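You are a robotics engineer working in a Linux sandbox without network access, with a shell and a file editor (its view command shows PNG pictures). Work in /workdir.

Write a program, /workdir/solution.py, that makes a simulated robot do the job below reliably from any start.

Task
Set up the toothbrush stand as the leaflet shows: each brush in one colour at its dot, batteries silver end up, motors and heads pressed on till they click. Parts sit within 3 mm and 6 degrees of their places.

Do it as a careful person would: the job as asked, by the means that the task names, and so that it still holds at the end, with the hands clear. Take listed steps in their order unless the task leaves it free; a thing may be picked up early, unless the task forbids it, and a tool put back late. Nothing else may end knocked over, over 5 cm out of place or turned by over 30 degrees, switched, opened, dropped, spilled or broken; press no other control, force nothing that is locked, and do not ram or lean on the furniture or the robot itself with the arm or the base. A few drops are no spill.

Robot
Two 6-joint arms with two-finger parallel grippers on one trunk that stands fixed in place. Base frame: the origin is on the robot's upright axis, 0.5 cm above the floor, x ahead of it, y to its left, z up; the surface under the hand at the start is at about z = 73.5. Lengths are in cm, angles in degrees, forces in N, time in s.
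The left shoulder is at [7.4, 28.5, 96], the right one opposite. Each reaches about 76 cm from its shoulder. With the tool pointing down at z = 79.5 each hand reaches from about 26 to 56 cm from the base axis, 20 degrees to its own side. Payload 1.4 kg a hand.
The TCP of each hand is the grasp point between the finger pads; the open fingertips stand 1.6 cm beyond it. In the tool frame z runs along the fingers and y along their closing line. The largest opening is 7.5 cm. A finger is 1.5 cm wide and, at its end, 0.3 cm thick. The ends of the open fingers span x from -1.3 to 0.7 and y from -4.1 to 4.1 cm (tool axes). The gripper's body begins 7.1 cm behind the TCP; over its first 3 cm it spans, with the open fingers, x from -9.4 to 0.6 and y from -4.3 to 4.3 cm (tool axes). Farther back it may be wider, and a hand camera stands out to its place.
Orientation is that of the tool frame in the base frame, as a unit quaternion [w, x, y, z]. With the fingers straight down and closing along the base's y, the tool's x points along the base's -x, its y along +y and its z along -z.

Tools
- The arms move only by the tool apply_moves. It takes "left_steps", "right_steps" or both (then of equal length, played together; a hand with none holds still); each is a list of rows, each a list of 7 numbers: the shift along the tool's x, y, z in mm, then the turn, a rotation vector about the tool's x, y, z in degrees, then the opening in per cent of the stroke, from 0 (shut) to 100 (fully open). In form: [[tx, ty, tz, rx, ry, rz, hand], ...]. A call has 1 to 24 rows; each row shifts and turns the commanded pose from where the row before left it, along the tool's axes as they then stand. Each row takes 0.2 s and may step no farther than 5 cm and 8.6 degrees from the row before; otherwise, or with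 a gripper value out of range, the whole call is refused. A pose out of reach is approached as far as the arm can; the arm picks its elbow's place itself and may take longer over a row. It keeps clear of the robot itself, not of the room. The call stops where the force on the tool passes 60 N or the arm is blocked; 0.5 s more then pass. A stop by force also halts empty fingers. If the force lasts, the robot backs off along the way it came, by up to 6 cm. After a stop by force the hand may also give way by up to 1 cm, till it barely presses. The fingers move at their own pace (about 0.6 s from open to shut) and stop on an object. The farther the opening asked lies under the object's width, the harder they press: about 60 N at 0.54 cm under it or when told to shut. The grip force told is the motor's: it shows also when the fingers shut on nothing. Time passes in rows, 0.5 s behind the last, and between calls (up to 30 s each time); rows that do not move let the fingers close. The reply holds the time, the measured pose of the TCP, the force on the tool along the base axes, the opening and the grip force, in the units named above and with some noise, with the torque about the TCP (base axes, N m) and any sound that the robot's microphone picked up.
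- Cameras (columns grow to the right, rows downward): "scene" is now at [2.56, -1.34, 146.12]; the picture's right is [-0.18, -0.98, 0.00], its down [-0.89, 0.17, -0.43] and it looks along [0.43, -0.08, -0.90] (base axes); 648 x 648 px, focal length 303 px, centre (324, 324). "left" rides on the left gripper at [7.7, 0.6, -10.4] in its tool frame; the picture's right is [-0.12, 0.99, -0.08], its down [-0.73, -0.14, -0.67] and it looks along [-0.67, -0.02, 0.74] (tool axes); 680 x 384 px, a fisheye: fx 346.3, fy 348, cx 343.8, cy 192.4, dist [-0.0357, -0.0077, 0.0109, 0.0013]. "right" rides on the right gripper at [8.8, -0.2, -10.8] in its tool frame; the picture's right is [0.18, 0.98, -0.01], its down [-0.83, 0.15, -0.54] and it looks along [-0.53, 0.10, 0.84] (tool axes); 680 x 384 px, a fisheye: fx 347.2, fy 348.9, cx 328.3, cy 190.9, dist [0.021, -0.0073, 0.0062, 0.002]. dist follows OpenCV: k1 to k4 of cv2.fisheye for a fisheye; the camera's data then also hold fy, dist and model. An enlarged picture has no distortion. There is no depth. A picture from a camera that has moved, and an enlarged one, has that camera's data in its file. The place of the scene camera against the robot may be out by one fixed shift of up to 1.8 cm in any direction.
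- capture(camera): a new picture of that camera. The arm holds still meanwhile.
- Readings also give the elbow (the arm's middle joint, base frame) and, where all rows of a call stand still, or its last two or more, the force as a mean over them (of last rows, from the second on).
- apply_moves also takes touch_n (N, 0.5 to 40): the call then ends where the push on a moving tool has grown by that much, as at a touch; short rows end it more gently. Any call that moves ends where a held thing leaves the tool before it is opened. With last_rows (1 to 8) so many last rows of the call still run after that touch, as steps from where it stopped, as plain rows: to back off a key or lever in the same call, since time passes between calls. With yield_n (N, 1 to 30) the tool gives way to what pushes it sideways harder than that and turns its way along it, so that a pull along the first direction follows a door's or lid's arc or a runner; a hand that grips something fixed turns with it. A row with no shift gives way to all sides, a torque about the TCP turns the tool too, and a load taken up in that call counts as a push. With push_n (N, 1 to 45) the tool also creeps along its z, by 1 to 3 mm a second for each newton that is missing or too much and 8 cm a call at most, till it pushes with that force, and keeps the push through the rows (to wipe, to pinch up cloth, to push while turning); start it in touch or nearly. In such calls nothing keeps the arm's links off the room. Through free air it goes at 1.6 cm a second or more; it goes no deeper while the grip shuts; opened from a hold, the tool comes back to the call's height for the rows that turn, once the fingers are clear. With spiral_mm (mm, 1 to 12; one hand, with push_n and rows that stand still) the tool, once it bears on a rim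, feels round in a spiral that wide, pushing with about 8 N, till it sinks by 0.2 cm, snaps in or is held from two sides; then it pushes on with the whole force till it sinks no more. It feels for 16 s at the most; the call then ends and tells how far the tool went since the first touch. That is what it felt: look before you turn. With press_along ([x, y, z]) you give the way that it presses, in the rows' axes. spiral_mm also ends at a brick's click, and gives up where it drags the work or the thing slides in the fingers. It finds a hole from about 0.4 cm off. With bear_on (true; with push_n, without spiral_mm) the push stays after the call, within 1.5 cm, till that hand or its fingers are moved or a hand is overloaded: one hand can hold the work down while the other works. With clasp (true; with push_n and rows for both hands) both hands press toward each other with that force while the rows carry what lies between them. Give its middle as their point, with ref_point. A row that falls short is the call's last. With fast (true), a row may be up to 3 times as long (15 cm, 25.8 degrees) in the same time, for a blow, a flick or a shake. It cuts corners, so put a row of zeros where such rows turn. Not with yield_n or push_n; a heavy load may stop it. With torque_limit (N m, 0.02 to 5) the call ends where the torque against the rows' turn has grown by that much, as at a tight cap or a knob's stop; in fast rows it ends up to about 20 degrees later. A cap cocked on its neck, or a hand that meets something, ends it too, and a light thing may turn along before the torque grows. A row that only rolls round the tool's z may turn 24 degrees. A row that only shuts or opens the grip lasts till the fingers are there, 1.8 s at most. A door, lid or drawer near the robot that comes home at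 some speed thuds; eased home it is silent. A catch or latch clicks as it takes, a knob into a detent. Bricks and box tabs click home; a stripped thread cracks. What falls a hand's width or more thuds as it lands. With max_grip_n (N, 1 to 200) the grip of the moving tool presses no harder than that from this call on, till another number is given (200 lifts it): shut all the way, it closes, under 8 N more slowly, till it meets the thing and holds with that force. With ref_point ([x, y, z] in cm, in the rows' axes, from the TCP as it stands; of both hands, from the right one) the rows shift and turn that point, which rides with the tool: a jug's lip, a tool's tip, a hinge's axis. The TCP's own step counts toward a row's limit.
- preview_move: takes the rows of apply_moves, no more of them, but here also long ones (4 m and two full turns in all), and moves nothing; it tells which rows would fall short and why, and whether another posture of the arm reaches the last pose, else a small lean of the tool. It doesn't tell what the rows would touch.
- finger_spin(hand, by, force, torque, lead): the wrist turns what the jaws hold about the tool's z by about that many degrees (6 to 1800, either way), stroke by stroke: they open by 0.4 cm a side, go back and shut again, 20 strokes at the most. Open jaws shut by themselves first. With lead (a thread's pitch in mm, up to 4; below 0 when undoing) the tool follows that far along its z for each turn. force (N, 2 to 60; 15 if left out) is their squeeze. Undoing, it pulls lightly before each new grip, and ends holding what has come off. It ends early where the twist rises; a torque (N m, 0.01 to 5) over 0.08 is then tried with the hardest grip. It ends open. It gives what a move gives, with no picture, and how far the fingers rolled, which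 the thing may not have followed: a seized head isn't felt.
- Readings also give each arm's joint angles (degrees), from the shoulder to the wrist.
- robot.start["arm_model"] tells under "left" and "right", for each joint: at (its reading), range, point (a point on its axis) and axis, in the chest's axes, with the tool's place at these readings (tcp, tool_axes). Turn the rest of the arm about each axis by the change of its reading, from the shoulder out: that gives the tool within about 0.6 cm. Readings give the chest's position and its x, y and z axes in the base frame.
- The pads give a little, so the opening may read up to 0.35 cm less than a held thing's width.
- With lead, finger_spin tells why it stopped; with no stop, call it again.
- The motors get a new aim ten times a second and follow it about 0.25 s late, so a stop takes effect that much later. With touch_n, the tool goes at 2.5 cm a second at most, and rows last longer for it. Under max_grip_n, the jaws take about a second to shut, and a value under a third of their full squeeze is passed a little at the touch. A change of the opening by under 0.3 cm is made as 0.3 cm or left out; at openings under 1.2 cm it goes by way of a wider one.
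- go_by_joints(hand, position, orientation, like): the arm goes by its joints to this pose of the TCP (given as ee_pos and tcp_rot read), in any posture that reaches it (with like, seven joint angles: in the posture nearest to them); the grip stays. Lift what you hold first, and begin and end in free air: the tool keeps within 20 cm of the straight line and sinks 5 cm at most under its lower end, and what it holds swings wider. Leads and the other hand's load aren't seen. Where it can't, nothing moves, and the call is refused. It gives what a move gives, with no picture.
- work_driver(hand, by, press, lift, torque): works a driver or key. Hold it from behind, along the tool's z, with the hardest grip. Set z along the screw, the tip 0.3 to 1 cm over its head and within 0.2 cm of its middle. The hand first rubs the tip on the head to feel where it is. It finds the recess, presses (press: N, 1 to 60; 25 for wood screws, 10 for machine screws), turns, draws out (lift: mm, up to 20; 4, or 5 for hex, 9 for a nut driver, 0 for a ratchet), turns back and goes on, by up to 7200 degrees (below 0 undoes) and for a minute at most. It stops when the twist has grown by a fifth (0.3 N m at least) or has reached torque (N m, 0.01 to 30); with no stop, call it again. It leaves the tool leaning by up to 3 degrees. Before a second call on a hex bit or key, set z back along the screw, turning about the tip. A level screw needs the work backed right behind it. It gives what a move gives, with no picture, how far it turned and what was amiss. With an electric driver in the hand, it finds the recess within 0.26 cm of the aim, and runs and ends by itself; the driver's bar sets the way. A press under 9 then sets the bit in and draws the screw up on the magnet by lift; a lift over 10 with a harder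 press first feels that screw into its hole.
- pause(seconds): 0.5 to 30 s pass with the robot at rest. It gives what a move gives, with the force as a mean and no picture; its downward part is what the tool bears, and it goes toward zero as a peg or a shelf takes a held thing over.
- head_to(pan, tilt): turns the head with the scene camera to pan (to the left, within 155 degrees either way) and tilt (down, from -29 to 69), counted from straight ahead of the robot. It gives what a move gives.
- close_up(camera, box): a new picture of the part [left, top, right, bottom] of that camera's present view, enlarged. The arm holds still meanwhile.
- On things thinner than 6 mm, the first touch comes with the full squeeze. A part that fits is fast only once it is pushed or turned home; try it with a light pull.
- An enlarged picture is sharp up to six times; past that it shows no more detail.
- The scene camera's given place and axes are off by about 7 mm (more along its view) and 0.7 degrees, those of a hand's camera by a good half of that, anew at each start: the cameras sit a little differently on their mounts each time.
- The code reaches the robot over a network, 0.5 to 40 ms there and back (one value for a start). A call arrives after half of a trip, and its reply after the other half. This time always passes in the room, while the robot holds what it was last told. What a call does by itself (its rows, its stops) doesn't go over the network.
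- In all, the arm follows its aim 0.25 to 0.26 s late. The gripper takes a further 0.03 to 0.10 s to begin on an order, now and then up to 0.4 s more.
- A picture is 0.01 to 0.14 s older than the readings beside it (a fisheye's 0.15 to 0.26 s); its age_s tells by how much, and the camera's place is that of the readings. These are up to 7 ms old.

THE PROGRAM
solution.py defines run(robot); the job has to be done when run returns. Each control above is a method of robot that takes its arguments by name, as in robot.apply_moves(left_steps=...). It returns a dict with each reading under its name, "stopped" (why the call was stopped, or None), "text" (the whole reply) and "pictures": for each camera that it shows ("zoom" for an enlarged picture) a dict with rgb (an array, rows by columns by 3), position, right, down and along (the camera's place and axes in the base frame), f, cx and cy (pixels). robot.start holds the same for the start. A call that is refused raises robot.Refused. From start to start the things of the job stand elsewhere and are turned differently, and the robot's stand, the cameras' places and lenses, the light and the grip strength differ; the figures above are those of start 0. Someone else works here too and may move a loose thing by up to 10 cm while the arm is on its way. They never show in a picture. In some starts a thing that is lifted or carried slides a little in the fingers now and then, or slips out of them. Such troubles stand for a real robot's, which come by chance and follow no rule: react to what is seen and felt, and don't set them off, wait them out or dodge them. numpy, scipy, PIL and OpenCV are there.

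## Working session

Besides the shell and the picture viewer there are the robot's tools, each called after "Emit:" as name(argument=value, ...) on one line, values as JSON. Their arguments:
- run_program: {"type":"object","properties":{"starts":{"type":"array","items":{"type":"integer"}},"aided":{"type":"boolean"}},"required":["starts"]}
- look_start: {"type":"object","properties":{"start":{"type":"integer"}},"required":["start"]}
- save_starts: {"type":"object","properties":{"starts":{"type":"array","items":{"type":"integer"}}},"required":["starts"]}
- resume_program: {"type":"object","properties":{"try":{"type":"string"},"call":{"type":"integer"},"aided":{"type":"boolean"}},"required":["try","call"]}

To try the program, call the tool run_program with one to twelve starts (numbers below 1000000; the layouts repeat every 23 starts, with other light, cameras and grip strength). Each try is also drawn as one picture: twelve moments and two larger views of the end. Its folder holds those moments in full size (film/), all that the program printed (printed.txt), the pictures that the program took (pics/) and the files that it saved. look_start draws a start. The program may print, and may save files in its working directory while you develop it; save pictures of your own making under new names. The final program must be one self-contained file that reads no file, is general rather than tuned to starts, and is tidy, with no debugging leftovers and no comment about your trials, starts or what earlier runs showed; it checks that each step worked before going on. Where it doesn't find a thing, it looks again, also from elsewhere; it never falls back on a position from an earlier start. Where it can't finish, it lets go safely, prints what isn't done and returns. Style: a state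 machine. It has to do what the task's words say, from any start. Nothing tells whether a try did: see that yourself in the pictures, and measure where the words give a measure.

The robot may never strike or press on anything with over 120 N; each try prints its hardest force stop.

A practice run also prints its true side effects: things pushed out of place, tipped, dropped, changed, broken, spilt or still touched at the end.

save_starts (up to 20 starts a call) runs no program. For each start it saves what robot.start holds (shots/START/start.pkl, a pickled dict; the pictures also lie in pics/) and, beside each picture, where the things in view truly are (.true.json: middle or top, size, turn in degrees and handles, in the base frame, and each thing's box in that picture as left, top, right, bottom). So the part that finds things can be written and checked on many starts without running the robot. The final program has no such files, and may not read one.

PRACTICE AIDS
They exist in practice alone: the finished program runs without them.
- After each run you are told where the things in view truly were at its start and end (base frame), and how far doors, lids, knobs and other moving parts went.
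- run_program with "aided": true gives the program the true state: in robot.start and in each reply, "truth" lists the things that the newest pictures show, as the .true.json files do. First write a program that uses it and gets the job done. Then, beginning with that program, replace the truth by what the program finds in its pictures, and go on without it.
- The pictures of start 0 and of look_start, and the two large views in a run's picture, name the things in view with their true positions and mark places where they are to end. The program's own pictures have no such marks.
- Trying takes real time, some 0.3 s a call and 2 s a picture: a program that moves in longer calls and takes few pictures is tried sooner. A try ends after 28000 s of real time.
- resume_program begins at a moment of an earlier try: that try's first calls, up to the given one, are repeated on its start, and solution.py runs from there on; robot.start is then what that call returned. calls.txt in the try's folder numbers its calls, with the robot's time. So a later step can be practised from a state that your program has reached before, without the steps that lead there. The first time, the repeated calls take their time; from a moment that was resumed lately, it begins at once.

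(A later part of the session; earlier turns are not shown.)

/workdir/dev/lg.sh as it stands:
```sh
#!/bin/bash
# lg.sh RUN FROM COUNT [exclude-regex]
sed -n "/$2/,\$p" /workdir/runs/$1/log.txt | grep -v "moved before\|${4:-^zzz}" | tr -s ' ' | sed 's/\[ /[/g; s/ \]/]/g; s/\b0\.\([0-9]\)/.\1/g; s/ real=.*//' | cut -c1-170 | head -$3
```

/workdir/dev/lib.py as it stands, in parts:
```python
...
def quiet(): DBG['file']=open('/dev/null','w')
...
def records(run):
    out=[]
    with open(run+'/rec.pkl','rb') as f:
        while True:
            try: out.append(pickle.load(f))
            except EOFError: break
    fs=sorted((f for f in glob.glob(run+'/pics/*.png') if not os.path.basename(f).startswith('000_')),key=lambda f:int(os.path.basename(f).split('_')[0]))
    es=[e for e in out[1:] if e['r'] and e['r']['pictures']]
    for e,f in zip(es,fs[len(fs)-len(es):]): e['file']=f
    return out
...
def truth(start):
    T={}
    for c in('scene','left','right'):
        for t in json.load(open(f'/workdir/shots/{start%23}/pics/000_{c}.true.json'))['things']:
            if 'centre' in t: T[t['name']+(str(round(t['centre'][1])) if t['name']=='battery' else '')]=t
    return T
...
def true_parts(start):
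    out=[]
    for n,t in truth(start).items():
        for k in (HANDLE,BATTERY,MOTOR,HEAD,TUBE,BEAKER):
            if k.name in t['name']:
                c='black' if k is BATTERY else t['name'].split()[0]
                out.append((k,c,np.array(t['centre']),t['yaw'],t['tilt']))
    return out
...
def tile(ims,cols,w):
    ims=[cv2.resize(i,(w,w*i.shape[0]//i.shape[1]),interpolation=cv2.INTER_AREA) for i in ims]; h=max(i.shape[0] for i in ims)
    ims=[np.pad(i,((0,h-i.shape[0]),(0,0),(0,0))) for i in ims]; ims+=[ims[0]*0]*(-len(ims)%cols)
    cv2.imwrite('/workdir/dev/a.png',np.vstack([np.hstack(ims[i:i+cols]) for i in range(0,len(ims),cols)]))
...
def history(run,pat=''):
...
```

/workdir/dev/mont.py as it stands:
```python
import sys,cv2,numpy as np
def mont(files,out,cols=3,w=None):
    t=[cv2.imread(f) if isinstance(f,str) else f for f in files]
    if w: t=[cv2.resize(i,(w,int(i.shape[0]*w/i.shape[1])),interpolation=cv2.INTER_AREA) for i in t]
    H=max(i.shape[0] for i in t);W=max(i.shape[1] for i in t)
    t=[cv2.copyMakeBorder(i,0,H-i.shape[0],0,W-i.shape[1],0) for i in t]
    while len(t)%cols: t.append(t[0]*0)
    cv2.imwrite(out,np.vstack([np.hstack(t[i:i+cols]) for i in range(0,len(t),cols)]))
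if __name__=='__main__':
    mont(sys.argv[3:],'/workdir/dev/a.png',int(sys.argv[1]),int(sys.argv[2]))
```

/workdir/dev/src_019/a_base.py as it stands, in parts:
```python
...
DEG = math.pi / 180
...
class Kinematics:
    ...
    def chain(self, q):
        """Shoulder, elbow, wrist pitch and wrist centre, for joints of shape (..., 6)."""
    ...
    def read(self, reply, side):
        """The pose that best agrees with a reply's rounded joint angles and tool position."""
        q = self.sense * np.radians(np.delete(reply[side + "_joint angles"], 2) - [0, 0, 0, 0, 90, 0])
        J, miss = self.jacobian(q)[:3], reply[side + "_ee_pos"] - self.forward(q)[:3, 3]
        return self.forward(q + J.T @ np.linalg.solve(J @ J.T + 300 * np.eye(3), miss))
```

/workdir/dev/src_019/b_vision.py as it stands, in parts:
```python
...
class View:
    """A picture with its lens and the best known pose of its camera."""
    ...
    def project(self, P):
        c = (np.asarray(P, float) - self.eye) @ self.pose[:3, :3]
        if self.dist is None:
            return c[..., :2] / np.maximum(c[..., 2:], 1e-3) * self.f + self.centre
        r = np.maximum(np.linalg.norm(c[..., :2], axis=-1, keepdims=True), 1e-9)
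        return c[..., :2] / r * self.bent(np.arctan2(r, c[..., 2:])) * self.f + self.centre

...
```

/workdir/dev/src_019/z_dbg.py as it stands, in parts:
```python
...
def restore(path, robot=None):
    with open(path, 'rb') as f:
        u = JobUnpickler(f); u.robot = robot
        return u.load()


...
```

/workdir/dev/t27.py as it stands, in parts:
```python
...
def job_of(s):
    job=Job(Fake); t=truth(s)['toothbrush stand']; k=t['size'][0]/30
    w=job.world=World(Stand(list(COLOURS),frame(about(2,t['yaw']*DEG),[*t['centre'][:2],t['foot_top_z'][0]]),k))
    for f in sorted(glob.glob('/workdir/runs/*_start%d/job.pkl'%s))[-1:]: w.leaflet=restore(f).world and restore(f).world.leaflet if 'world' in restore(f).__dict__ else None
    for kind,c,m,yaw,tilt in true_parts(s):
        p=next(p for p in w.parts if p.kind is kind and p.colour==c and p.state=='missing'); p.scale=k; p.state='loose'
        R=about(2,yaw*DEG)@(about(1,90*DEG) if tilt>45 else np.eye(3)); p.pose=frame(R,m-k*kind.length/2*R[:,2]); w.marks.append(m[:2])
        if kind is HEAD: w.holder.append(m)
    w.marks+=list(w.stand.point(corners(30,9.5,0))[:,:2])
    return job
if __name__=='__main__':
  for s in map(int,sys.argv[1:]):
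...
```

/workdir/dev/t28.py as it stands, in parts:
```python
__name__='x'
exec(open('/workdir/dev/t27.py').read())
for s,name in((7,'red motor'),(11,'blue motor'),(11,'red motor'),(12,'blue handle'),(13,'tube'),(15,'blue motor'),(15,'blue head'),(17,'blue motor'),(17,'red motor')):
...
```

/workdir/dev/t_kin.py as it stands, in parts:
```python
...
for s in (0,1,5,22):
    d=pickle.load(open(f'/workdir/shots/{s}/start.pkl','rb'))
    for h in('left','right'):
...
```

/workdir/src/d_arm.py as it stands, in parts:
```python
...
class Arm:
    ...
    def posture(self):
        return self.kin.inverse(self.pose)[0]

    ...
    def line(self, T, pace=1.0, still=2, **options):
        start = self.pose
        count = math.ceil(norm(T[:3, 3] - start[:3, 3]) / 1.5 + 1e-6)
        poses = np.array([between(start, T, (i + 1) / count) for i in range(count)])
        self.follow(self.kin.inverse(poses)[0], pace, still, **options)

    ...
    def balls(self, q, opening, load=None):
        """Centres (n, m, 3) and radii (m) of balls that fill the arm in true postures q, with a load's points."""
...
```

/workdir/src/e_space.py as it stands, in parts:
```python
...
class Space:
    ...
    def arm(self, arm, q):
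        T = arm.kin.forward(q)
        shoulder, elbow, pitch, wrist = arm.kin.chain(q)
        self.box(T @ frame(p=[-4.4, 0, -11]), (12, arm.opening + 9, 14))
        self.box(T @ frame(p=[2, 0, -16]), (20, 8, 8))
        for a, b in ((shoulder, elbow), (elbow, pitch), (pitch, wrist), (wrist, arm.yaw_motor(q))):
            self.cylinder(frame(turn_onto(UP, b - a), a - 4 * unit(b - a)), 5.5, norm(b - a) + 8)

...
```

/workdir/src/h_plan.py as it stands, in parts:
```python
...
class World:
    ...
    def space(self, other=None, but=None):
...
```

```bash
cd /workdir && dev/lg.sh 020_start3 "== FIND" 40 "poise \|dipped"; cat src/e_space.py
```

```text
[59] == FIND t=125
[59] leaflet .16 (array([29.24, -25.69]), 8.5)
[59] census red motor 5.07 [52.35 40.61 75.54] False True
[59] census blue motor 4.54 [56.57 23.69 75.57] False True
[59] census beaker 3.16 [56.93 5.64 78.47] True True
[59] census blue handle 2.95 [61.59 18.84 77.78] True True
[59] census green motor 2.60 [46.78 49.03 75.55] False True
[59] census tube 2.52 [40.64 35.89 79.93] True True
[59] census green handle 2.41 [47.82 54.72 77.77] True True
[59] census battery 1.24 [67.79 13.45 76.75] True True
[59] census red head .67 [61.73 -6.84 78.18] True True
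[59] census battery .64 [69.51 13.75 74.98] False True
[59] census blue handle .61 [64.84 18.76 75.62] False False
[59] census red handle .53 [45.97 -24.08 77.78] True True
[59] census battery .49 [50.73 -18.64 76.73] True True
[59] census blue head .44 [66.34 -16.68 78.18] True True
[59] census green head .37 [65.44 -11.57 78.18] True True
[59] census green handle .34 [50.62 58.34 75.65] False False
[59] census red head .25 [83.99 3.63 74.97] False False
[59] census green handle .21 [49.56 59.75 75.68] False False
[59] census green head .19 [87.04 4.56 74.98] False False
[59] census green motor .18 [49.31 58.69 77.98] True False
[59] census green motor .16 [51.44 58.72 75.63] False False
[59] census battery .15 [87.27 -10.81 74.98] False False
[59] census battery .14 [11.59 4.01 74.98] False False
[59] census red head .13 [88.13 6.53 75.01] False False
[59] census red head .12 [88.83 -4.56 75.] False False
[59] census green handle .12 [49.96 56.56 75.6] False False
[59] census green handle .11 [49.85 58.32 75.64] False False
[59] census red head .10 [84.35 6.82 74.93] False False
[59] == CHOOSE t=125
[59] leg blue handle left cost 2.57 g 50.00 .70 0 [42.81 3.5 75.83]
[59] == APPROACH blue handle t=125
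[61] loose blue handle .88 .89 [.22 -.12 -.11 -.44 -.06 1.4]
[61] == GRASP blue handle t=151
[66] loose blue handle .79 .96 [.18 .08 .01 .04 .02 -.4]
[66] grasp miss [-.13 -.08 .09] gap 5.85
[68] closed 2.52 2.65 26.70
[69] == CARRY blue handle t=162
[71] stand left 241 563 [-.09 0. .04 .03 .24 .22]


# -------------------------------------------------------------- free space

FAR = 3.5       # clearances over this aren't told apart
TALLEST = 12    # no loose part is taller


def raised(T, height):
    """The tool's pose that much higher. Close to the robot's shelf it also swerves forward, to pass it."""
    x, y, z = np.moveaxis(T[..., :3, 3], -1, 0)
    swerve = np.clip(height - 2.0, 0, np.maximum(23.5 - x, 0)) * (np.abs(y) < 46) * (z < 90)
    return shifted(T, np.stack([swerve, 0 * swerve, height + 0 * swerve], -1))


class Space:
    """What an arm has to keep clear of: a floor, and boxes and cylinders."""

    def __init__(self, floor, other=None):
        self.floor, self.solids, self.sides = floor, [], (-50, 50)
        self.box(shifted(SHELF[0], -1.2 * UP), np.add(SHELF[1], 2.4))
        self.cylinder(frame(p=[0, 0, 60]), 4, 80)
        for y in (-30, 30):
            self.cylinder(frame(p=[6, y, 89]), 6, 10)
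        if other:
            self.arm(other, other.posture)

    def box(self, foot, size):
        self.add(foot, np.array(size) / 2, False)

    def cylinder(self, foot, radius, height):
        self.add(foot, np.array([radius, radius, height / 2]), True)

    def add(self, foot, half, rounded):
        middle = foot @ frame(p=half * UP)
        self.solids.append((middle, half, rounded, np.abs(middle[:3, :3]) @ half + FAR))

    def part(self, part):
        for low, high, r in part.scale * np.array(part.kind.tiers):
            self.cylinder(part.pose @ frame(p=low * UP), r, high - low)

    def arm(self, arm, q):
        T = arm.kin.forward(q)
        shoulder, elbow, pitch, wrist = arm.kin.chain(q)
        self.box(T @ frame(p=[-4.4, 0, -11]), (12, arm.opening + 9, 14))
        self.box(T @ frame(p=[2, 0, -16]), (20, 8, 8))
        for a, b in ((shoulder, elbow), (elbow, pitch), (pitch, wrist), (wrist, arm.yaw_motor(q))):
            self.cylinder(frame(turn_onto(UP, b - a), a - 4 * unit(b - a)), 5.5, norm(b - a) + 8)

    def distances(self, P, r):
        """How far balls, with centres P and radii r, are from the solids."""
        x, y, z = np.ascontiguousarray(P.T)
        least = np.full(len(P), FAR)
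        for middle, half, rounded, reach in self.solids:
            c = middle[:3, 3]
            i = np.flatnonzero(np.abs(y - c[1]) < reach[1] + r)
            i = i[(np.abs(x[i] - c[0]) < reach[0] + r[i]) & (np.abs(z[i] - c[2]) < reach[2] + r[i])]
            if len(i):
                d = np.abs((P[i] - c) @ middle[:3, :3])
                d = np.c_[np.hypot(d[:, 0], d[:, 1]), d[:, 2]] - half[1:] if rounded else d - half
                away = np.linalg.norm(np.maximum(d, 0), axis=1) + np.minimum(d.max(1), 0)
                least[i] = np.minimum(least[i], away - r[i])
        return least

    def clearances(self, arm, q, opening, load=None):
        """For each posture, the arm's least distance from the solids and from the floor, and how far it
        sticks out past the sides of the space that is known to be free of walls."""
        centres, radii = arm.balls(q, opening, load)
        least = self.distances(centres.reshape(-1, 3), np.tile(radii, len(q))).reshape(len(q), -1).min(1)
        shoulder, elbow = arm.kin.chain(q)[:2]
        camera, upper = (arm.kin.forward(q) @ arm.mount)[:, :3, 3] - shoulder, unit(elbow - shoulder)
        own = np.linalg.norm(camera - np.maximum((camera * upper).sum(1), 0)[:, None] * upper, axis=1) - 7
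        beyond = (np.maximum(self.sides[0] - centres[..., 1], centres[..., 1] - self.sides[1]) + radii).max(1)
        return np.minimum(least, own), (centres[..., 2] - radii).min(1) - self.floor, beyond

    def hides(self, point, eyes):
        """Whether something stands between a point and each of some eyes."""
        line = (point + np.linspace(0.2, 0.85, 6)[:, None, None] * (eyes - point)).reshape(-1, 3)
        return self.distances(line, np.full(len(line), 0.3)).reshape(6, -1).min(0) < 0

    def clearance(self, arm, q, opening, load=None):
        return np.minimum(*self.clearances(arm, q, opening, load)[:2])

    def route(self, arm, goal):
        """Postures that take the arm and its load to the goal: straight up, across, and straight down."""
        load = apply(arm.hold, arm.held.skin()) if arm.held else None
        opening = arm.opening if arm.held else max(arm.gap, arm.opening)
        start, kin, chance = arm.posture, arm.kin, np.random.default_rng(1)

        def clear(q, headroom=0.0):
            solids, floor, _ = self.clearances(arm, q, opening, load)
            return np.minimum(solids, floor - headroom)

        def nearest(T):
            q = kin.inverse(T)[0]
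            return np.clip(q, kin.low + np.array([2, 2, 14, 2, 2, 2]) * DEG, kin.high - 2 * DEG)

        def column(q):
            qs = np.vstack([q, nearest(raised(kin.forward(q), np.arange(1, 17) * 1.5))])
            room = clear(np.vstack([qs, (qs[1:] + qs[:-1]) / 2]))
            good = np.minimum(room[1:len(qs)], room[len(qs):]) >= min(room[0] - 0.12, 0.5)
            return qs[:1 + int(np.cumprod(good).sum())]

        ends = [column(start), column(goal)]
        # An empty hand crosses above all loose things if it can, since one of them may have been moved.
        far = norm((kin.forward(goal) - arm.pose)[:2, 3]) > 4
        headroom = TALLEST - 1 if far and not arm.held else 0
        for need, height, extra in ((2.0, headroom, 20), (2.0, 0, 60), (1.0, 0, 100), (0.4, 0, 150)):
            mix = chance.uniform(-0.3, 1.3, (extra, 1)).clip(0, 1)
            spread = chance.uniform([-14, -14, 0], [14, 14, 24], (extra, 3)) * chance.uniform(0.2, 1, (extra, 1))
            vias = nearest(shifted(kin.forward(start + mix * (goal - start)), spread))
            vias[::5, 1:5] = np.radians([-5, 90, 65, 0])
            path = cheapest_path(*ends, vias, lambda q: clear(q, height) - need)
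            if path is not None:
                return path
        return None


def cheapest_path(first, last, vias, room):
    """Postures from the foot of one free chain of postures to the foot of another, by any vias, keeping room >= 0."""
    nodes = np.vstack([first, last, vias])
    spots, index = nodes * [35, 35, 28, 20, 16, 9], np.arange(len(nodes))
    runs = spots - spots[:, None]
    cost = np.linalg.norm(runs, axis=2) + 1e-6
    chain = np.r_[np.zeros(len(first)), np.ones(len(last)), 2 + np.arange(len(vias))]
    known = (np.abs(index[:, None] - index) == 1) & (chain[:, None] == chain)
    free = room(nodes) >= 0
    graph = np.where(known, 0.7 * cost, (cost + 2) * (free[:, None] & free))
    for _ in range(150):
        before = dijkstra(graph, indices=0, return_predecessors=True)[1]
        if before[len(first)] < 0:
            break
        path = [len(first)]
        while path[0]:
            path.insert(0, before[path[0]])
        for a, b in zip(path, path[1:]):
            share = np.linspace(0, 1, 3 + int(cost[a, b]))[:, None]
            rooms = np.zeros(1) if known[a, b] else room(nodes[a] + share * (nodes[b] - nodes[a]))
            if rooms.min() < -0.05:
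                worst = (spots[a] + share[rooms.argmin()] * runs[a, b] - spots)[:, None]
                along = np.clip((worst * runs).sum(2) / cost ** 2, 0, 1)[..., None]
                graph[(np.linalg.norm(worst - along * runs, axis=2) < 0.5 - 1.5 * rooms.min()) & ~known] = 0
                break
            known[a, b] = True
        else:
            return nodes[path[1:]]
    return None
```

```bash
cd /workdir && for s in 0 4 6 7; do echo "--- $s"; grep -v "moved before\|creep\|poise " runs/020_start$s/log.txt | grep -B2 "TROUBLE" | tr -s ' ' | sed 's/\[ /[/g; s/ \]/]/g; s/\b0\.\([0-9]\)/.\1/g; s/ real=.*//' | grep -v "^--\|TROUBLE stopped" | cut -c1-330; done
```

```text
--- 0
[218] REPLY None ["right hand out of reach, approached as far as the arm can: row 6 (row 6: the arm would meet the robot's body; short by .3 cm and .0 degrees)"]
[218] astray [.72 5.96 2.79 -9.11 -1.39 1.09] [.72 5.96 2.79 -9.11 -1.39 1.09] [.5 -1.4 2.6]
[218] TROUBLE the arm fell short
--- 4
[156] REPLY None ["left hand out of reach, approached as far as the arm can: row 6 (row 6: the arm would meet the robot's body; short by 1.2 cm and .0 degrees)"]
[156] astray [-.55 6.36 4.38 -10.32 1.08 -.76] [-.55 6.36 4.38 -10.32 1.08 -.76] [-.1 1.2 2.7]
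[156] TROUBLE the arm fell short
[162] REPLY None ["left hand out of reach, approached as far as the arm can: row 6 (row 6: the arm would meet the robot's body; short by 1.2 cm and .0 degrees)"]
[162] astray [1.74 5.49 4.18 -9.1 -1.85 1.59] [1.74 5.49 4.18 -9.1 -1.85 1.59] [.8 -.8 1.9]
[162] TROUBLE the arm fell short
[168] REPLY None ["left hand out of reach, approached as far as the arm can: row 6 (row 6: the arm would meet the robot's body; short by .9 cm and .0 degrees)"]
[168] astray [-1.26 7.23 3.86 -10.44 1.09 -1.45] [-1.26 7.23 3.86 -10.44 1.09 -1.45] [.6 1.2 2.3]
[168] TROUBLE the arm fell short
[445] REPLY stopped in row 1 (left hand): the held thing left the tool; the commanded pose is now the measured one ['stopped in row 1 (left hand): the held thing left the tool; the commanded pose is now the measured one']
[445] astray [-.05 4.99 .82 -5.38 1.02 .68] [-.05 4.99 .82 -5.38 1.02 .68] [-.6 .4 -1.8]
[607] REPLY None ["left hand out of reach, approached as far as the arm can: row 23 (row 23: the arm would meet the robot's body; short by .8 cm and .0 degrees)"]
[607] astray [-.24 4.83 2.02 -7.49 -.77 -.7] [-.24 4.83 2.02 -7.49 -.77 -.7] [.7 1.1 3.8]
[607] TROUBLE the arm fell short
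[638] base [-.02 -.09 .01] 89 94
[638] check green motor [.98] [0. -0. .13 .29 .41 .01] False
[638] TROUBLE the green motor isn't home yet
[840] REPLY stopped in row 5 (right hand): the held thing left the tool; the commanded pose is now the measured one ['stopped in row 5 (right hand): the held thing left the tool; the commanded pose is now the measured one']
[840] astray [-.1 -1.17 -1.23 1.47 -.08 -.06] [-.1 -1.17 -1.23 1.47 -.08 -.06] [.7 .5 .5]
[890] == GRASP beaker t=1302
[899] astray [-.17 -3.57 10.61 -4.64 .17 -.17] [-.17 -3.57 10.61 -4.64 .17 -.17] [-3.3 4.8 -1.4]
[899] TROUBLE the arm fell short
--- 6
[629] REPLY None ["right hand out of reach, approached as far as the arm can: row 1 (row 1: the arm can't take that pose from this posture; short by .5 cm and 1.0 degrees)"]
[629] astray [-.02 -.6 .29 .31 -.06 -0.] [-.02 -.6 .29 .31 -.06 -0.] [.3 1.4 0.]
[629] TROUBLE the arm fell short
[832] stand left 2074 2944 [-.08 -.04 .05 .03 .09 .15]
[832] check tube [.87 .83] [-.03 -.05 .01 -.29 .27 5.29] False
[832] TROUBLE the tube isn't home yet
--- 7
[313] REPLY stopped in row 5 (left hand): the arm was blocked; the commanded pose is now the measured one ['the left forearm leant on something, up to 30 N', 'stops so far: 1', 'stopped in row 5 (left hand): the arm was blocked; the commanded pose is now the measured one']
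[313] astray [2.07 9.03 1.27 -10.43 .82 .35] [2.07 9.03 1.27 -10.43 .82 .35] [-.2 -.8 .1]
[317] REPLY stopped in row 5 (left hand): the arm was blocked; the commanded pose is now the measured one ['the left forearm leant on something, up to 20 N', 'stops so far: 2', 'stopped in row 5 (left hand): the arm was blocked; the commanded pose is now the measured one']
[317] astray [1.9 2.58 .71 -3.29 -.28 -.46] [1.9 2.58 .71 -3.29 -.28 -.46] [.3 -.9 -1.8]
[528] REPLY stopped in row 6 (left hand): the arm was blocked; the commanded pose is now the measured one ['the left forearm leant on something, up to 22 N', 'stops so far: 3', 'stopped in row 6 (left hand): the arm was blocked; the commanded pose is now the measured one']
[528] astray [1.71 9.41 .67 -10.25 .91 .72] [1.71 9.41 .67 -10.25 .91 .72] [-.5 -.3 -.9]
[532] REPLY stopped in row 6 (left hand): the arm was blocked (forearm on something outside); the commanded pose is now the measured one ['the left forearm leant on something, up to 24 N', 'stops so far: 4', 'stopped in row 6 (left hand): the arm was blocked (forearm on something outside); the commanded pose is now the measured 
[532] astray [1.67 2.25 .5 -3.08 .34 -.64] [1.67 2.25 .5 -3.08 .34 -.64] [2.22 -2.01 3.53]
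[538] REPLY stopped in row 7 (left hand): the arm was blocked; the commanded pose is now the measured one ['the left forearm leant on something, up to 26 N', 'stops so far: 5', 'stopped in row 7 (left hand): the arm was blocked; the commanded pose is now the measured one']
[538] astray [1.9 6.85 .68 -7.82 -.3 .82] [1.9 6.85 .68 -7.82 -.3 .82] [-.5 -1.4 .5]
[589] loose blue motor .62 .91 [.02 -.02 .01 -.11 -.05 .15]
[589] grasp miss [.44 -.01 .22] gap 4.16
[589] TROUBLE the fingers don't get around the blue motor
[639] loose blue motor .63 .90 [-.03 .02 -.01 -.08 -.04 -.23]
[639] grasp miss [.56 .16 -.04] gap 4.16
[639] TROUBLE the fingers don't get around the blue motor
[913] REPLY None ['stops so far: 5']
[913] == CARRY tube t=1283
[913] TROUBLE there is no free way for the arm
```

View /workdir/runs/020_start7/film.png

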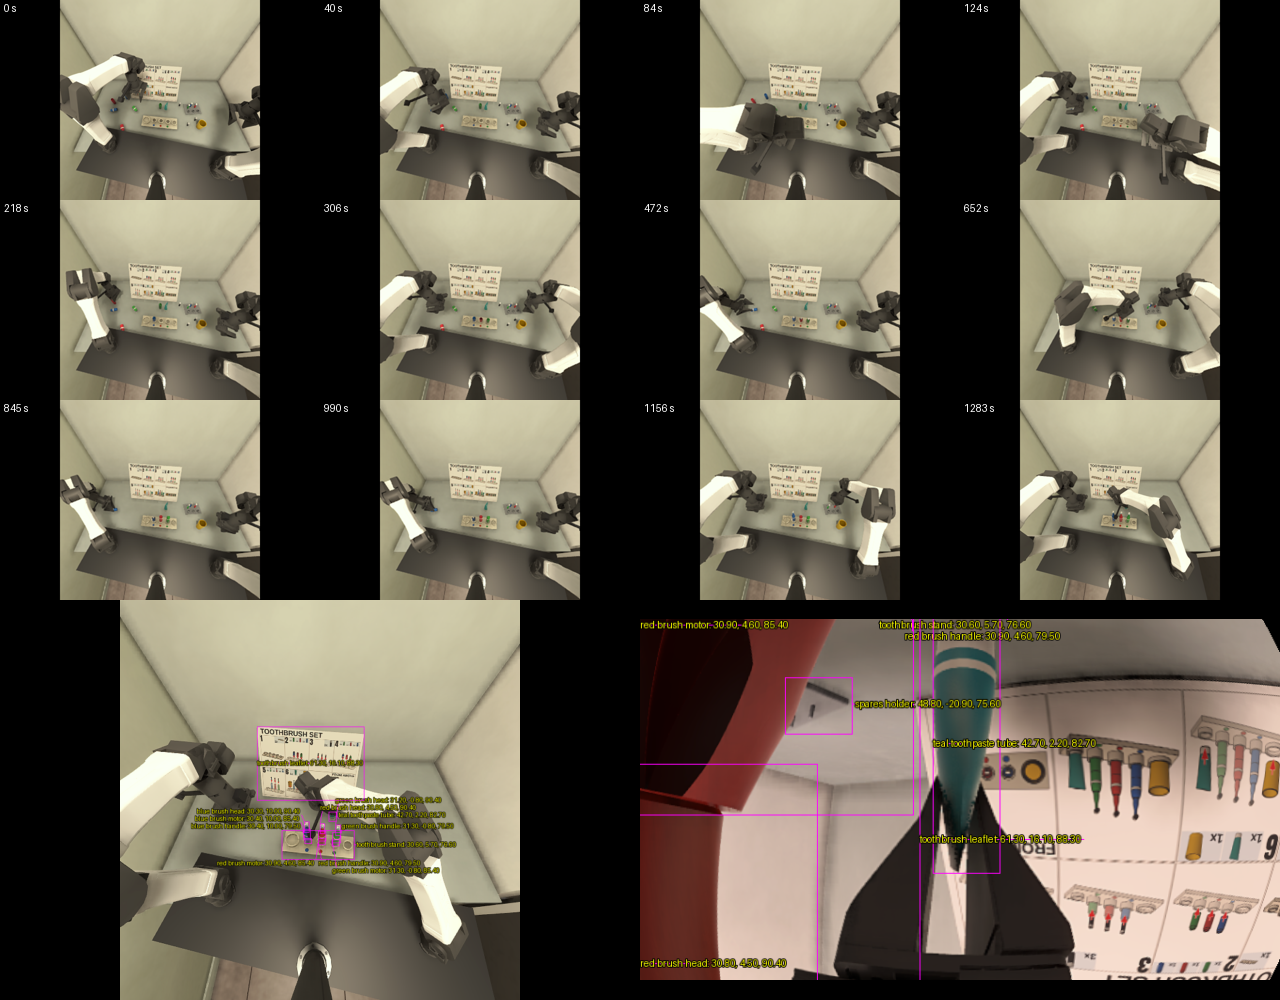

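```bash
cd /workdir && cat > dev/t45.py <<'E'
exec(open('/workdir/dev/t27.py').read().split("if __name__")[0])
ims=[]
for s in range(23):
    st=pickle.load(open(f'/workdir/shots/{s}/start.pkl','rb')); v=View(st['pictures']['scene'])
    t=truth(s)['toothbrush stand']; z=t['foot_top_z'][0]
    xs,ys=np.meshgrid(np.arange(110,-10,-.6),np.arange(100,-100,-.6),indexing='ij')
    uv=v.project(np.stack([xs,ys,z+0*xs],-1)).astype(np.float32)
    im=cv2.remap(v.rgb[:,:,::-1].copy(),uv,None,cv2.INTER_LINEAR)
    P=np.array([m for _,_,m,_,_ in true_parts(s)])
    lo,hi=min(P[:,1].min(),-38)-6,max(P[:,1].max(),38)+6
    for y in (lo,hi): cv2.line(im,(int((100-y)/.6),0),(int((100-y)/.6),200),(0,0,255),1)
    for y in range(-100,101,10): cv2.line(im,(int((100-y)/.6),0),(int((100-y)/.6),5),(0,255,255),1)
    cv2.putText(im,'%d %.0f %.0f'%(s,hi,lo),(110,20),0,.5,(0,0,255),1); ims.append(im)
tile(ims,4,334)
E
python3 dev/t45.py
cat > /tmp/q.py <<'E'
exec(open('/workdir/dev/lib.py').read())
quiet()
run='/workdir/runs/020_start7'
for n in (313,317,528,532,538):
    job=restore(run+'/ck/ck_%d.pkl'%n); arm=job.leg.arm
    c,r=arm.balls(arm.posture[None],3.0); y=c[0,:,1]+r; i=y.argmax()
    print(n,job.world.space().sides,y[i],c[0,i],len(y)-i,arm.posture/DEG, arm.kin.chain(arm.posture))
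history('020_start7','stand')
E
python3 /tmp/q.py
```

```text
313 (np.float64(-44.0), np.float64(56.09202996790542)) 67.28649309591214 [32.07 62.99 91.11] 7 [ 51.68  40.88 101.81  57.01  30.72 -56.36] (array([ 7.24, 31.56, 95.99]), array([ 17.96,  45.12, 115.95]), array([ 30.12,  60.51, 100.11]), array([28.57, 58.55, 93.13]))
317 (np.float64(-44.0), np.float64(56.09202996790542)) 67.24639463664997 [31.98 62.95 93.87] 7 [ 51.75  37.1  100.91  61.46  30.34 -56.81] (array([ 7.24, 31.56, 95.99]), array([ 17.1 ,  44.07, 117.05]), array([ 30.01,  60.44, 102.85]), array([28.48, 58.5 , 95.87]))
528 (np.float64(-44.0), np.float64(56.09202996790542)) 66.78934556438071 [29.97 62.49 91.1 ] 7 [ 53.59  37.09 110.3   45.45  34.75 -53.35] (array([ 7.19, 31.6 , 95.99]), array([ 16.64,  44.42, 117.05]), array([27.48, 59.11, 99.65]), array([26.5 , 57.78, 92.43]))
532 (np.float64(-44.0), np.float64(56.09202996790542)) 66.80922172724014 [30.04 62.51 93.85] 7 [ 53.52  33.24 108.92  50.71  34.39 -53.47] (array([ 7.19, 31.6 , 95.99]), array([ 15.8 ,  43.24, 118.07]), array([ 27.54,  59.13, 102.41]), array([26.56, 57.81, 95.19]))
538 (np.float64(-44.0), np.float64(56.09202996790542)) 66.86495844335386 [30.03 62.56 89.54] 7 [ 53.58  39.66 110.34  42.99  34.22 -53.49] (array([ 7.19, 31.6 , 95.99]), array([ 17.19,  45.16, 116.31]), array([27.55, 59.2 , 98.1 ]), array([26.56, 57.86, 90.89]))
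0 toothbrush stand [30.5, 5.4, 76.6] -85.0 0 [74.6, 78.6]
456 toothbrush stand [30.6, 5.6, 76.6] -85.0 0 [74.6, 78.6]
```

View /workdir/dev/a.png

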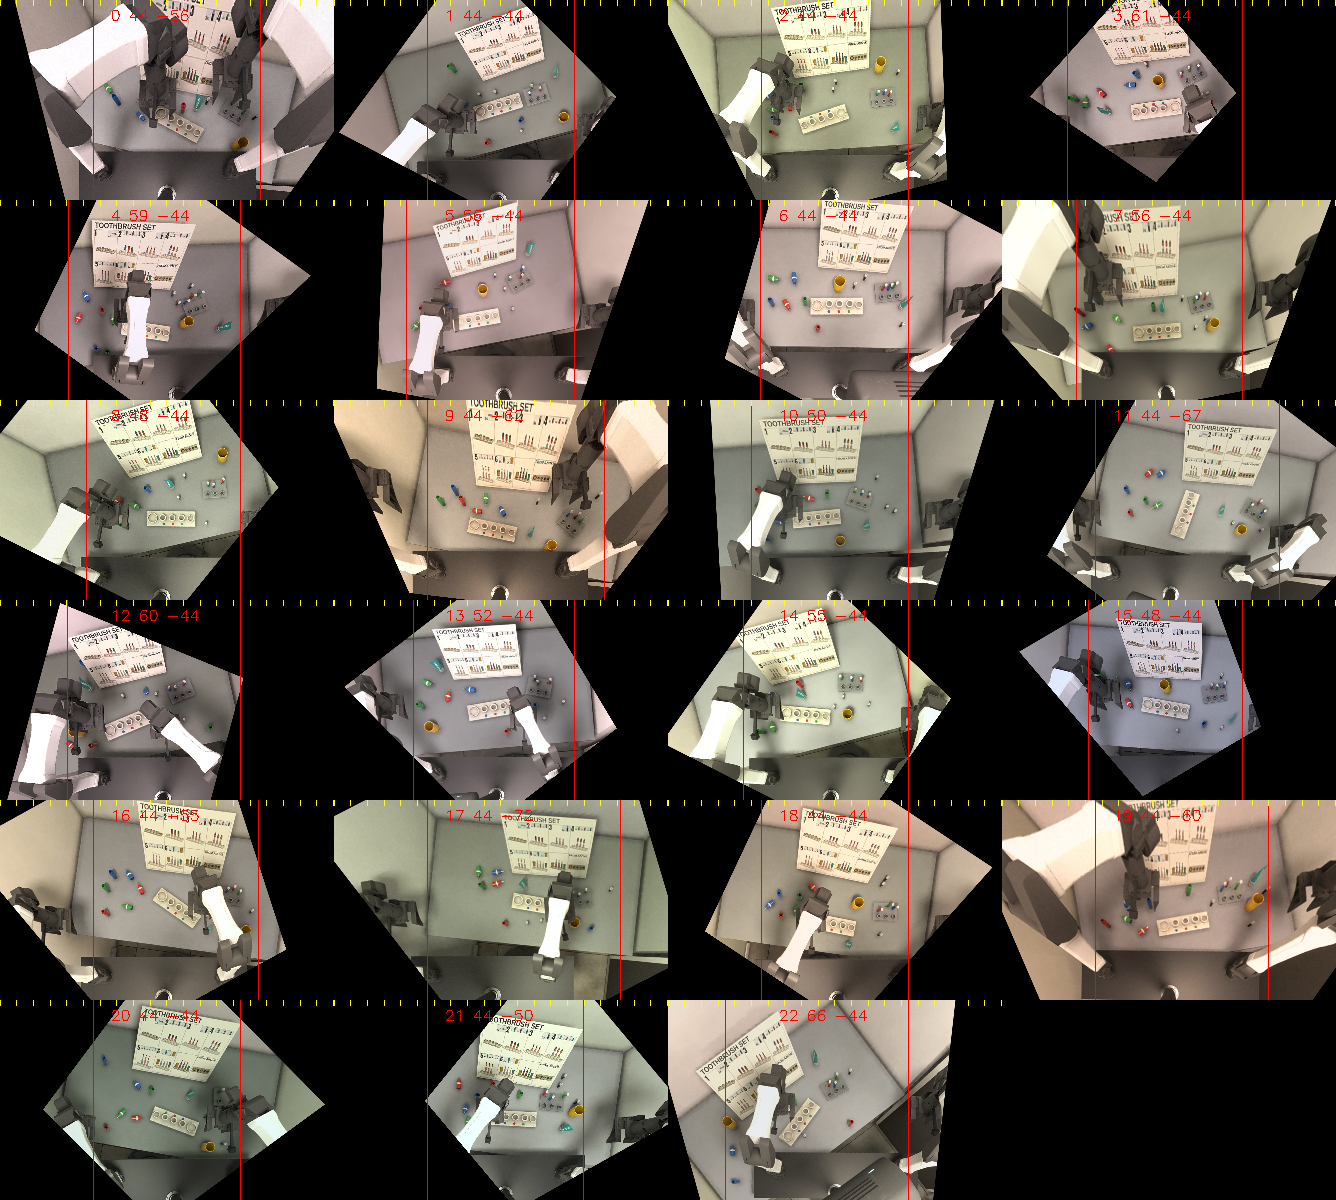

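```bash
cd /workdir && cat src/g_find.py; grep -h "leaflet" runs/020_start*/log.txt; python3 dev/mont.py 4 330 $(ls runs/020_start3/pics/*_right.png | head -9) $(ls runs/020_start3/pics/*_left.png | sed -n 3,5p)
```

```text
# ------------------------------------------------------ finding loose parts

def open_map(view):
    """The pixels that the robot doesn't hide."""
    if view.open is None:
        step = max(4, round(view.f[0] / 90))
        uv = np.stack(np.meshgrid(*(np.arange(step / 2, n, step) for n in view.size)), -1)
        hidden = np.isfinite(cast(view.screens, view.eye, view.rays(uv.reshape(-1, 2)))[0]).reshape(uv.shape[:2])
        view.open = cv2.resize(cv2.dilate(hidden.astype(np.float32), np.ones((3, 3))), tuple(view.size)) < 0.5
    return view.open


def colour_masks(view, colour):
    """The pixels that plainly show a colour, and those that may."""
    if colour != "black":
        return paint_map(view) == PAINT_ID[colour]
    if view.dark is None:
        light = cv2.GaussianBlur(tone(LINEAR)[view.rgb.max(2)], (0, 0), 0.9)
        small = cv2.resize(light, None, fx=90 / view.f[0], fy=90 / view.f[0], interpolation=cv2.INTER_AREA)
        ground = cv2.resize(cv2.morphologyEx(small, cv2.MORPH_CLOSE, np.ones((13, 13))), tuple(view.size))
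        view.dark = np.array([light < ground - 0.6, light < ground - 0.42]) & (paint_map(view)[0] == 0) & open_map(view)
    return view.dark


def lying(part, middle, course):
    """The pose of a part on its side, with its top pointing along course."""
    R = about(2, course) @ about(1, 90 * DEG) @ about(2, 90 * DEG if part.kind is TUBE else 0)
    return frame(R, middle - part.scale * part.kind.patch * R[:, 2])


def slid(part, eye, ray, level=60):
    """The part's pose with its middle brought onto a line of sight; a rise counts level times as much as a level shift."""
    steep = ray * [1, 1, level]
    return shifted(part.pose, eye + ray * ((part.middle - eye) @ steep) / (ray @ steep) - part.middle)


class Patch:
    """The pixels of one colour around a line of sight, as seen square on."""
    HALF = 40

    def __init__(self, view, colour, point, width):
        self.eye, self.axes = view.eye, turn_onto(UP, point - view.eye)
        self.step = width / norm(point - view.eye) / (2 * self.HALF)
        ticks = np.arange(-self.HALF, self.HALF + 1) * self.step
        grid = np.stack([*np.meshgrid(ticks, ticks), np.ones((len(ticks),) * 2)], -1)
        uv = view.project(view.eye + grid @ self.axes.T).astype(np.float32)
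        self.mask, faint, seen = (cv2.remap(m.view(np.uint8), uv, None, cv2.INTER_NEAREST)
                                  for m in (*colour_masks(view, colour), open_map(view)))
        self.seen = seen | self.mask
        self.faint = cv2.morphologyEx(faint & self.seen, cv2.MORPH_CLOSE, np.ones((3, 3)))

    def lay(self, part, slack):
        """Slides the part, nearly level, by up to slack cells, to cover the colour best. Returns the overlap, 0 to 1."""
        image = np.zeros_like(self.mask)
        lumps = [((part.point(P) - self.eye) @ self.axes, paint) for s in part.shapes for P, paint in s.lumps]
        for P, paint in sorted(lumps, key=lambda lump: -lump[0][:, 2].mean()):
            outline = cv2.convexHull(np.int32(16 * (P[:, :2] / P[:, 2:] / self.step + self.HALF)))
            cv2.fillConvexPoly(image, outline, int(paint), shift=4)
        image = image[slack:-slack, slack:-slack]
        own = np.uint8(image == PAINT_ID[part.colour])
        rim = cv2.dilate(np.uint8(image > 0), np.ones((7, 7))) - own
        hit, spill, shown = (cv2.matchTemplate(a, b, cv2.TM_CCORR)
                             for a, b in ((self.faint, own), (self.mask, rim), (self.seen, own)))
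        overlap = hit / (np.maximum(shown, 0.75 * own.sum()) + spill + 4)
        row, column = np.unravel_index(overlap.argmax(), overlap.shape)
        now = (part.middle - self.eye) @ self.axes
        part.pose = slid(part, self.eye, self.axes @ (now / now[2] + self.step * np.array([column - slack, row - slack, 0])))
        return float(overlap.max())


def resting(part, sideways, upward=0.1):
    """The leeway of a part that rests on a level top."""
    return leeway([sideways, sideways, upward], [0.3, 0.3, 15]) if part.upright else leeway([sideways, sideways, upward], [2, 2, 10])


def glimpses(view, colour, stand, others, on_table):
    """The parts of one colour that a view seems to show, each with a merit from 0 to 1."""
    table, scale, found = stand.pose[2, 3], stand.scale, []
    for pixels in sorted(blobs(colour_masks(view, colour)[0]), key=len, reverse=True)[:25]:
        uv = pixels.mean(0)
        for kind in KINDS_OF[colour]:
            point = view.on_level(uv, table + kind.patch)
            size = len(pixels) * view.pixel_size(point) ** 2 / (2 * kind.radius * kind.length)
            if not (0.08 < size < 2.2 and view.rays(uv)[2] < -0.3 and on_table(point)):
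                continue
            part, patch = Part(kind, colour, None, scale), Patch(view, colour, point, 2.1 * kind.length)
            foot = table + scale * HOLDER_TOP * (kind is HEAD)
            spot = view.on_level(uv, foot + scale * kind.patch) * [1, 1, 0] + foot * UP
            for poses in ([frame(about(2, a * DEG), spot) for a in range(0, 180, 20 if kind is TUBE else 180)],
                          [lying(part, view.on_level(uv, table + scale * kind.radius), a * DEG) for a in range(0, 360, 24)]):
                part, tries = copy.copy(part), []
                for part.pose in poses:
                    tries.append((patch.lay(part, 12), part.pose))
                part.pose = max(tries, key=lambda t: t[0])[1]
                overlap = patch.lay(part, 3)
                if overlap > 0.5:
                    fit = Fit().loosen(part, resting(part, 0.5)).watch([view], [part], others)
                    found.append((overlap * fit.solve(narrowing(view, point, 0.55, 3)).share(part), part))
                    part.share, part.overlap = fit.share(part), overlap  #DBG
    return found


LEAFLET_WIDTH, LEAFLET_LEAN = 44, 36 * DEG


def find_leaflet(views, stand):
    """The middle of the leaflet's foot, with x pointing behind it: a long bright edge on the table with print over it."""
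    cell, half, heights = 0.5, 110, (0, 6, 13, 20)
    ticks = np.arange(-half, half + 1) * cell
    plane = np.stack([*np.meshgrid(ticks, ticks), np.zeros((len(ticks),) * 2)], -1) + stand.pose[:3, 3]
    sums, counts = np.zeros((2, len(heights) + 1, *plane.shape[:2]), np.float32)
    for view in views:
        light = tone(view.level(1).mean(2))
        ink = cv2.morphologyEx(light, cv2.MORPH_BLACKHAT, np.ones((9, 9))) > 0.12
        ink = np.minimum(cv2.GaussianBlur(np.float32(ink), (0, 0), view.f[0] / 30) * 7, 1)
        usable = np.uint8(open_map(view) & (cv2.erode(view.rgb.min(2), np.ones((9, 9))) < 235))
        for i, height in enumerate(heights):
            uv = view.project(plane + height * UP).astype(np.float32)
            seen = cv2.erode(cv2.remap(usable, uv, None, cv2.INTER_NEAREST), np.ones((5, 5)))
            flat = cv2.remap(ink if i else light, uv, None, cv2.INTER_LINEAR)
            if i:
                sums[i + 1], counts[i + 1] = sums[i + 1] + flat * seen, counts[i + 1] + seen
            else:
                slope = np.array(np.gradient(cv2.GaussianBlur(flat, (0, 0), 1.0))[::-1])
                sums[:2], counts[:2] = sums[:2] + seen * slope / (np.hypot(*slope) + 0.03), counts[:2] + seen
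    maps = sums / (counts + 1)
    maps[:2, (np.abs(stand.local(plane)[..., :2]) < (17, 9)).all(2)] = 0
    best = (0.08, None)
    for course in np.arange(-80, 81, 1.5) * DEG:
        T = frame(about(2, course), stand.pose[:3, 3])
        at = np.float32((plane - T[:3, 3]) @ T[:2, :3].T / cell + half)
        turned = [cv2.blur(cv2.remap(m, at, None, cv2.INTER_LINEAR), (1, int(LEAFLET_WIDTH / cell))) for m in maps]
        printed = [np.roll(m, -round(h * math.tan(LEAFLET_LEAN) / cell), 1) for m, h in zip(turned[2:], heights[1:])]
        score = (turned[0] * T[0, 0] + turned[1] * T[1, 0]) * np.prod(np.abs(printed), 0) ** (1 / len(printed))
        score[np.abs(ticks) < 28, :half + int(6 / cell)] = 0
        row, column = np.unravel_index(score.argmax(), score.shape)
        best = max(best, (score.max(), T @ frame(p=[ticks[column], ticks[row], 0])), key=lambda found: found[0])
    log('leaflet', best[0], None if best[1] is None else (best[1][:2, 3], bearing(best[1][:, 0]) / DEG))  #DBG
    return best[1]


def shows(view, part, others):
    """Whether the part's colour is where it should be in a view: True, False, or None if the view can't tell."""
    points = part.point(np.outer(part.kind.patch * np.array([0.5, 0.8, 1.2, 1.5]), UP))
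    uv, away = view.project(points), np.linalg.norm(points - view.eye, axis=1)
    if not view.inside(uv, 8).all() or view.pixel_size(points[0]) > 0.17 or abs(unit(points[0] - view.eye) @ part.axis) > 0.95:
        return None
    u, v = uv.round().astype(int).T
    if not open_map(view)[v, u].all() or (cast(others, view.eye, unit(points - view.eye))[0] < away).any():
        return None
    r = math.ceil(0.8 / view.pixel_size(points[0]))
    mask = colour_masks(view, part.colour)[1]
    return sum(mask[max(b - r, 0):b + r, max(a - r, 0):a + r].any() for a, b in zip(u, v)) >= 2


def census(views, wanted, known, stand, leaflet, shoulders):
    """Looks in some views for the wanted parts, and sets those that it finds where it finds them."""
    def on_table(p):
        if leaflet is not None:
            eye, at = apply(inv(leaflet), [view.eye, p])
            before, behind = np.array([eye, at]) @ [1, 0, -math.tan(LEAFLET_LEAN)]
            crossing = eye + (at - eye) * before / (before - behind)
            if at[0] > 0 and before < 0 and abs(crossing[1]) < LEAFLET_WIDTH / 2:
                return False
        return p[0] > -12 and min(norm((p - s)[:2]) for s in shoulders) < 85

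    def clash(a, b):
        return norm((a.middle - b.middle)[:2]) < 0.9 * (a.kind.radius + b.kind.radius) + 0.3

    others, groups = [stand, *known], []
    for view, colour in itertools.product(views, {part.colour for part in wanted}):
        if colour not in view.glimpses:
            view.glimpses[colour] = glimpses(view, colour, stand, others, on_table)
        for merit, part in view.glimpses[colour]:
            groups.append((merit - (0.25 if part.upright or part.kind is MOTOR else 0.33), copy.copy(part), view))
    rated = []
    for merit, part, view in groups:
        same = [(m, p, v) for m, p, v in groups if (p.kind, p.colour) == (part.kind, part.colour) and m > 0
                and norm(p.middle - part.middle) < 0.9 + 0.5 * part.kind.radius and p.axis @ part.axis > 0.85]
        if same and merit >= max(m for m, _, _ in same):
            score = sum(max([m for m, _, w in same if w is v] or [0]) for v in views)
            score -= 0.3 * [shows(v, part, others) for v in views].count(False)
            weights = [m / v.pixel_size(p.middle) ** 2 * unit(p.middle - v.eye)[2] ** 2 for m, p, v in same]
            rated.append((score, part, np.average([p.middle for _, p, _ in same], 0, weights)))
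    taken = list(known)
    for score, found, middle in sorted(rated, key=lambda r: -r[0]):
        found.pose = shifted(found.pose, middle - found.middle)
        part = next((p for p in wanted if p not in taken and (p.kind, p.colour) == (found.kind, found.colour)), None)
        free = not any(clash(found, other) for other in taken)
        if score > 0.1 and free: log('census', found, score, found.middle, found.upright, part is not None)  #DBG
        if score > 0.15 and part and free:
            part.pose, part.scale, part.state = found.pose, found.scale, "loose"
            taken.append(part)
[61] leaflet 0.31 (array([55.57, -6.29]), -12.5)
[60] leaflet 0.43 (array([70.19, -8.71]), 19.0)
[61] leaflet 0.48 (array([60.93, 10.61]), 2.5)
[62] leaflet 0.29 (array([ 60.11, -27.98]), -5.0)
[62] leaflet 0.32 (array([66.05,  1.02]), 8.5)
[59] leaflet 0.16 (array([ 29.24, -25.69]), 8.5)
[61] leaflet 0.41 (array([57.42, 22.01]), -2.0)
[63] leaflet 0.32 (array([68.33, 11.74]), 16.0)
[64] leaflet 0.31 (array([67.99, -7.15]), -5.0)
[62] leaflet 0.32 (array([52.18, 16.41]), 5.5)
[62] leaflet 0.35 (array([67.81,  2.2 ]), 17.5)
[62] leaflet 0.26 (array([55.94, -6.19]), -6.5)
```

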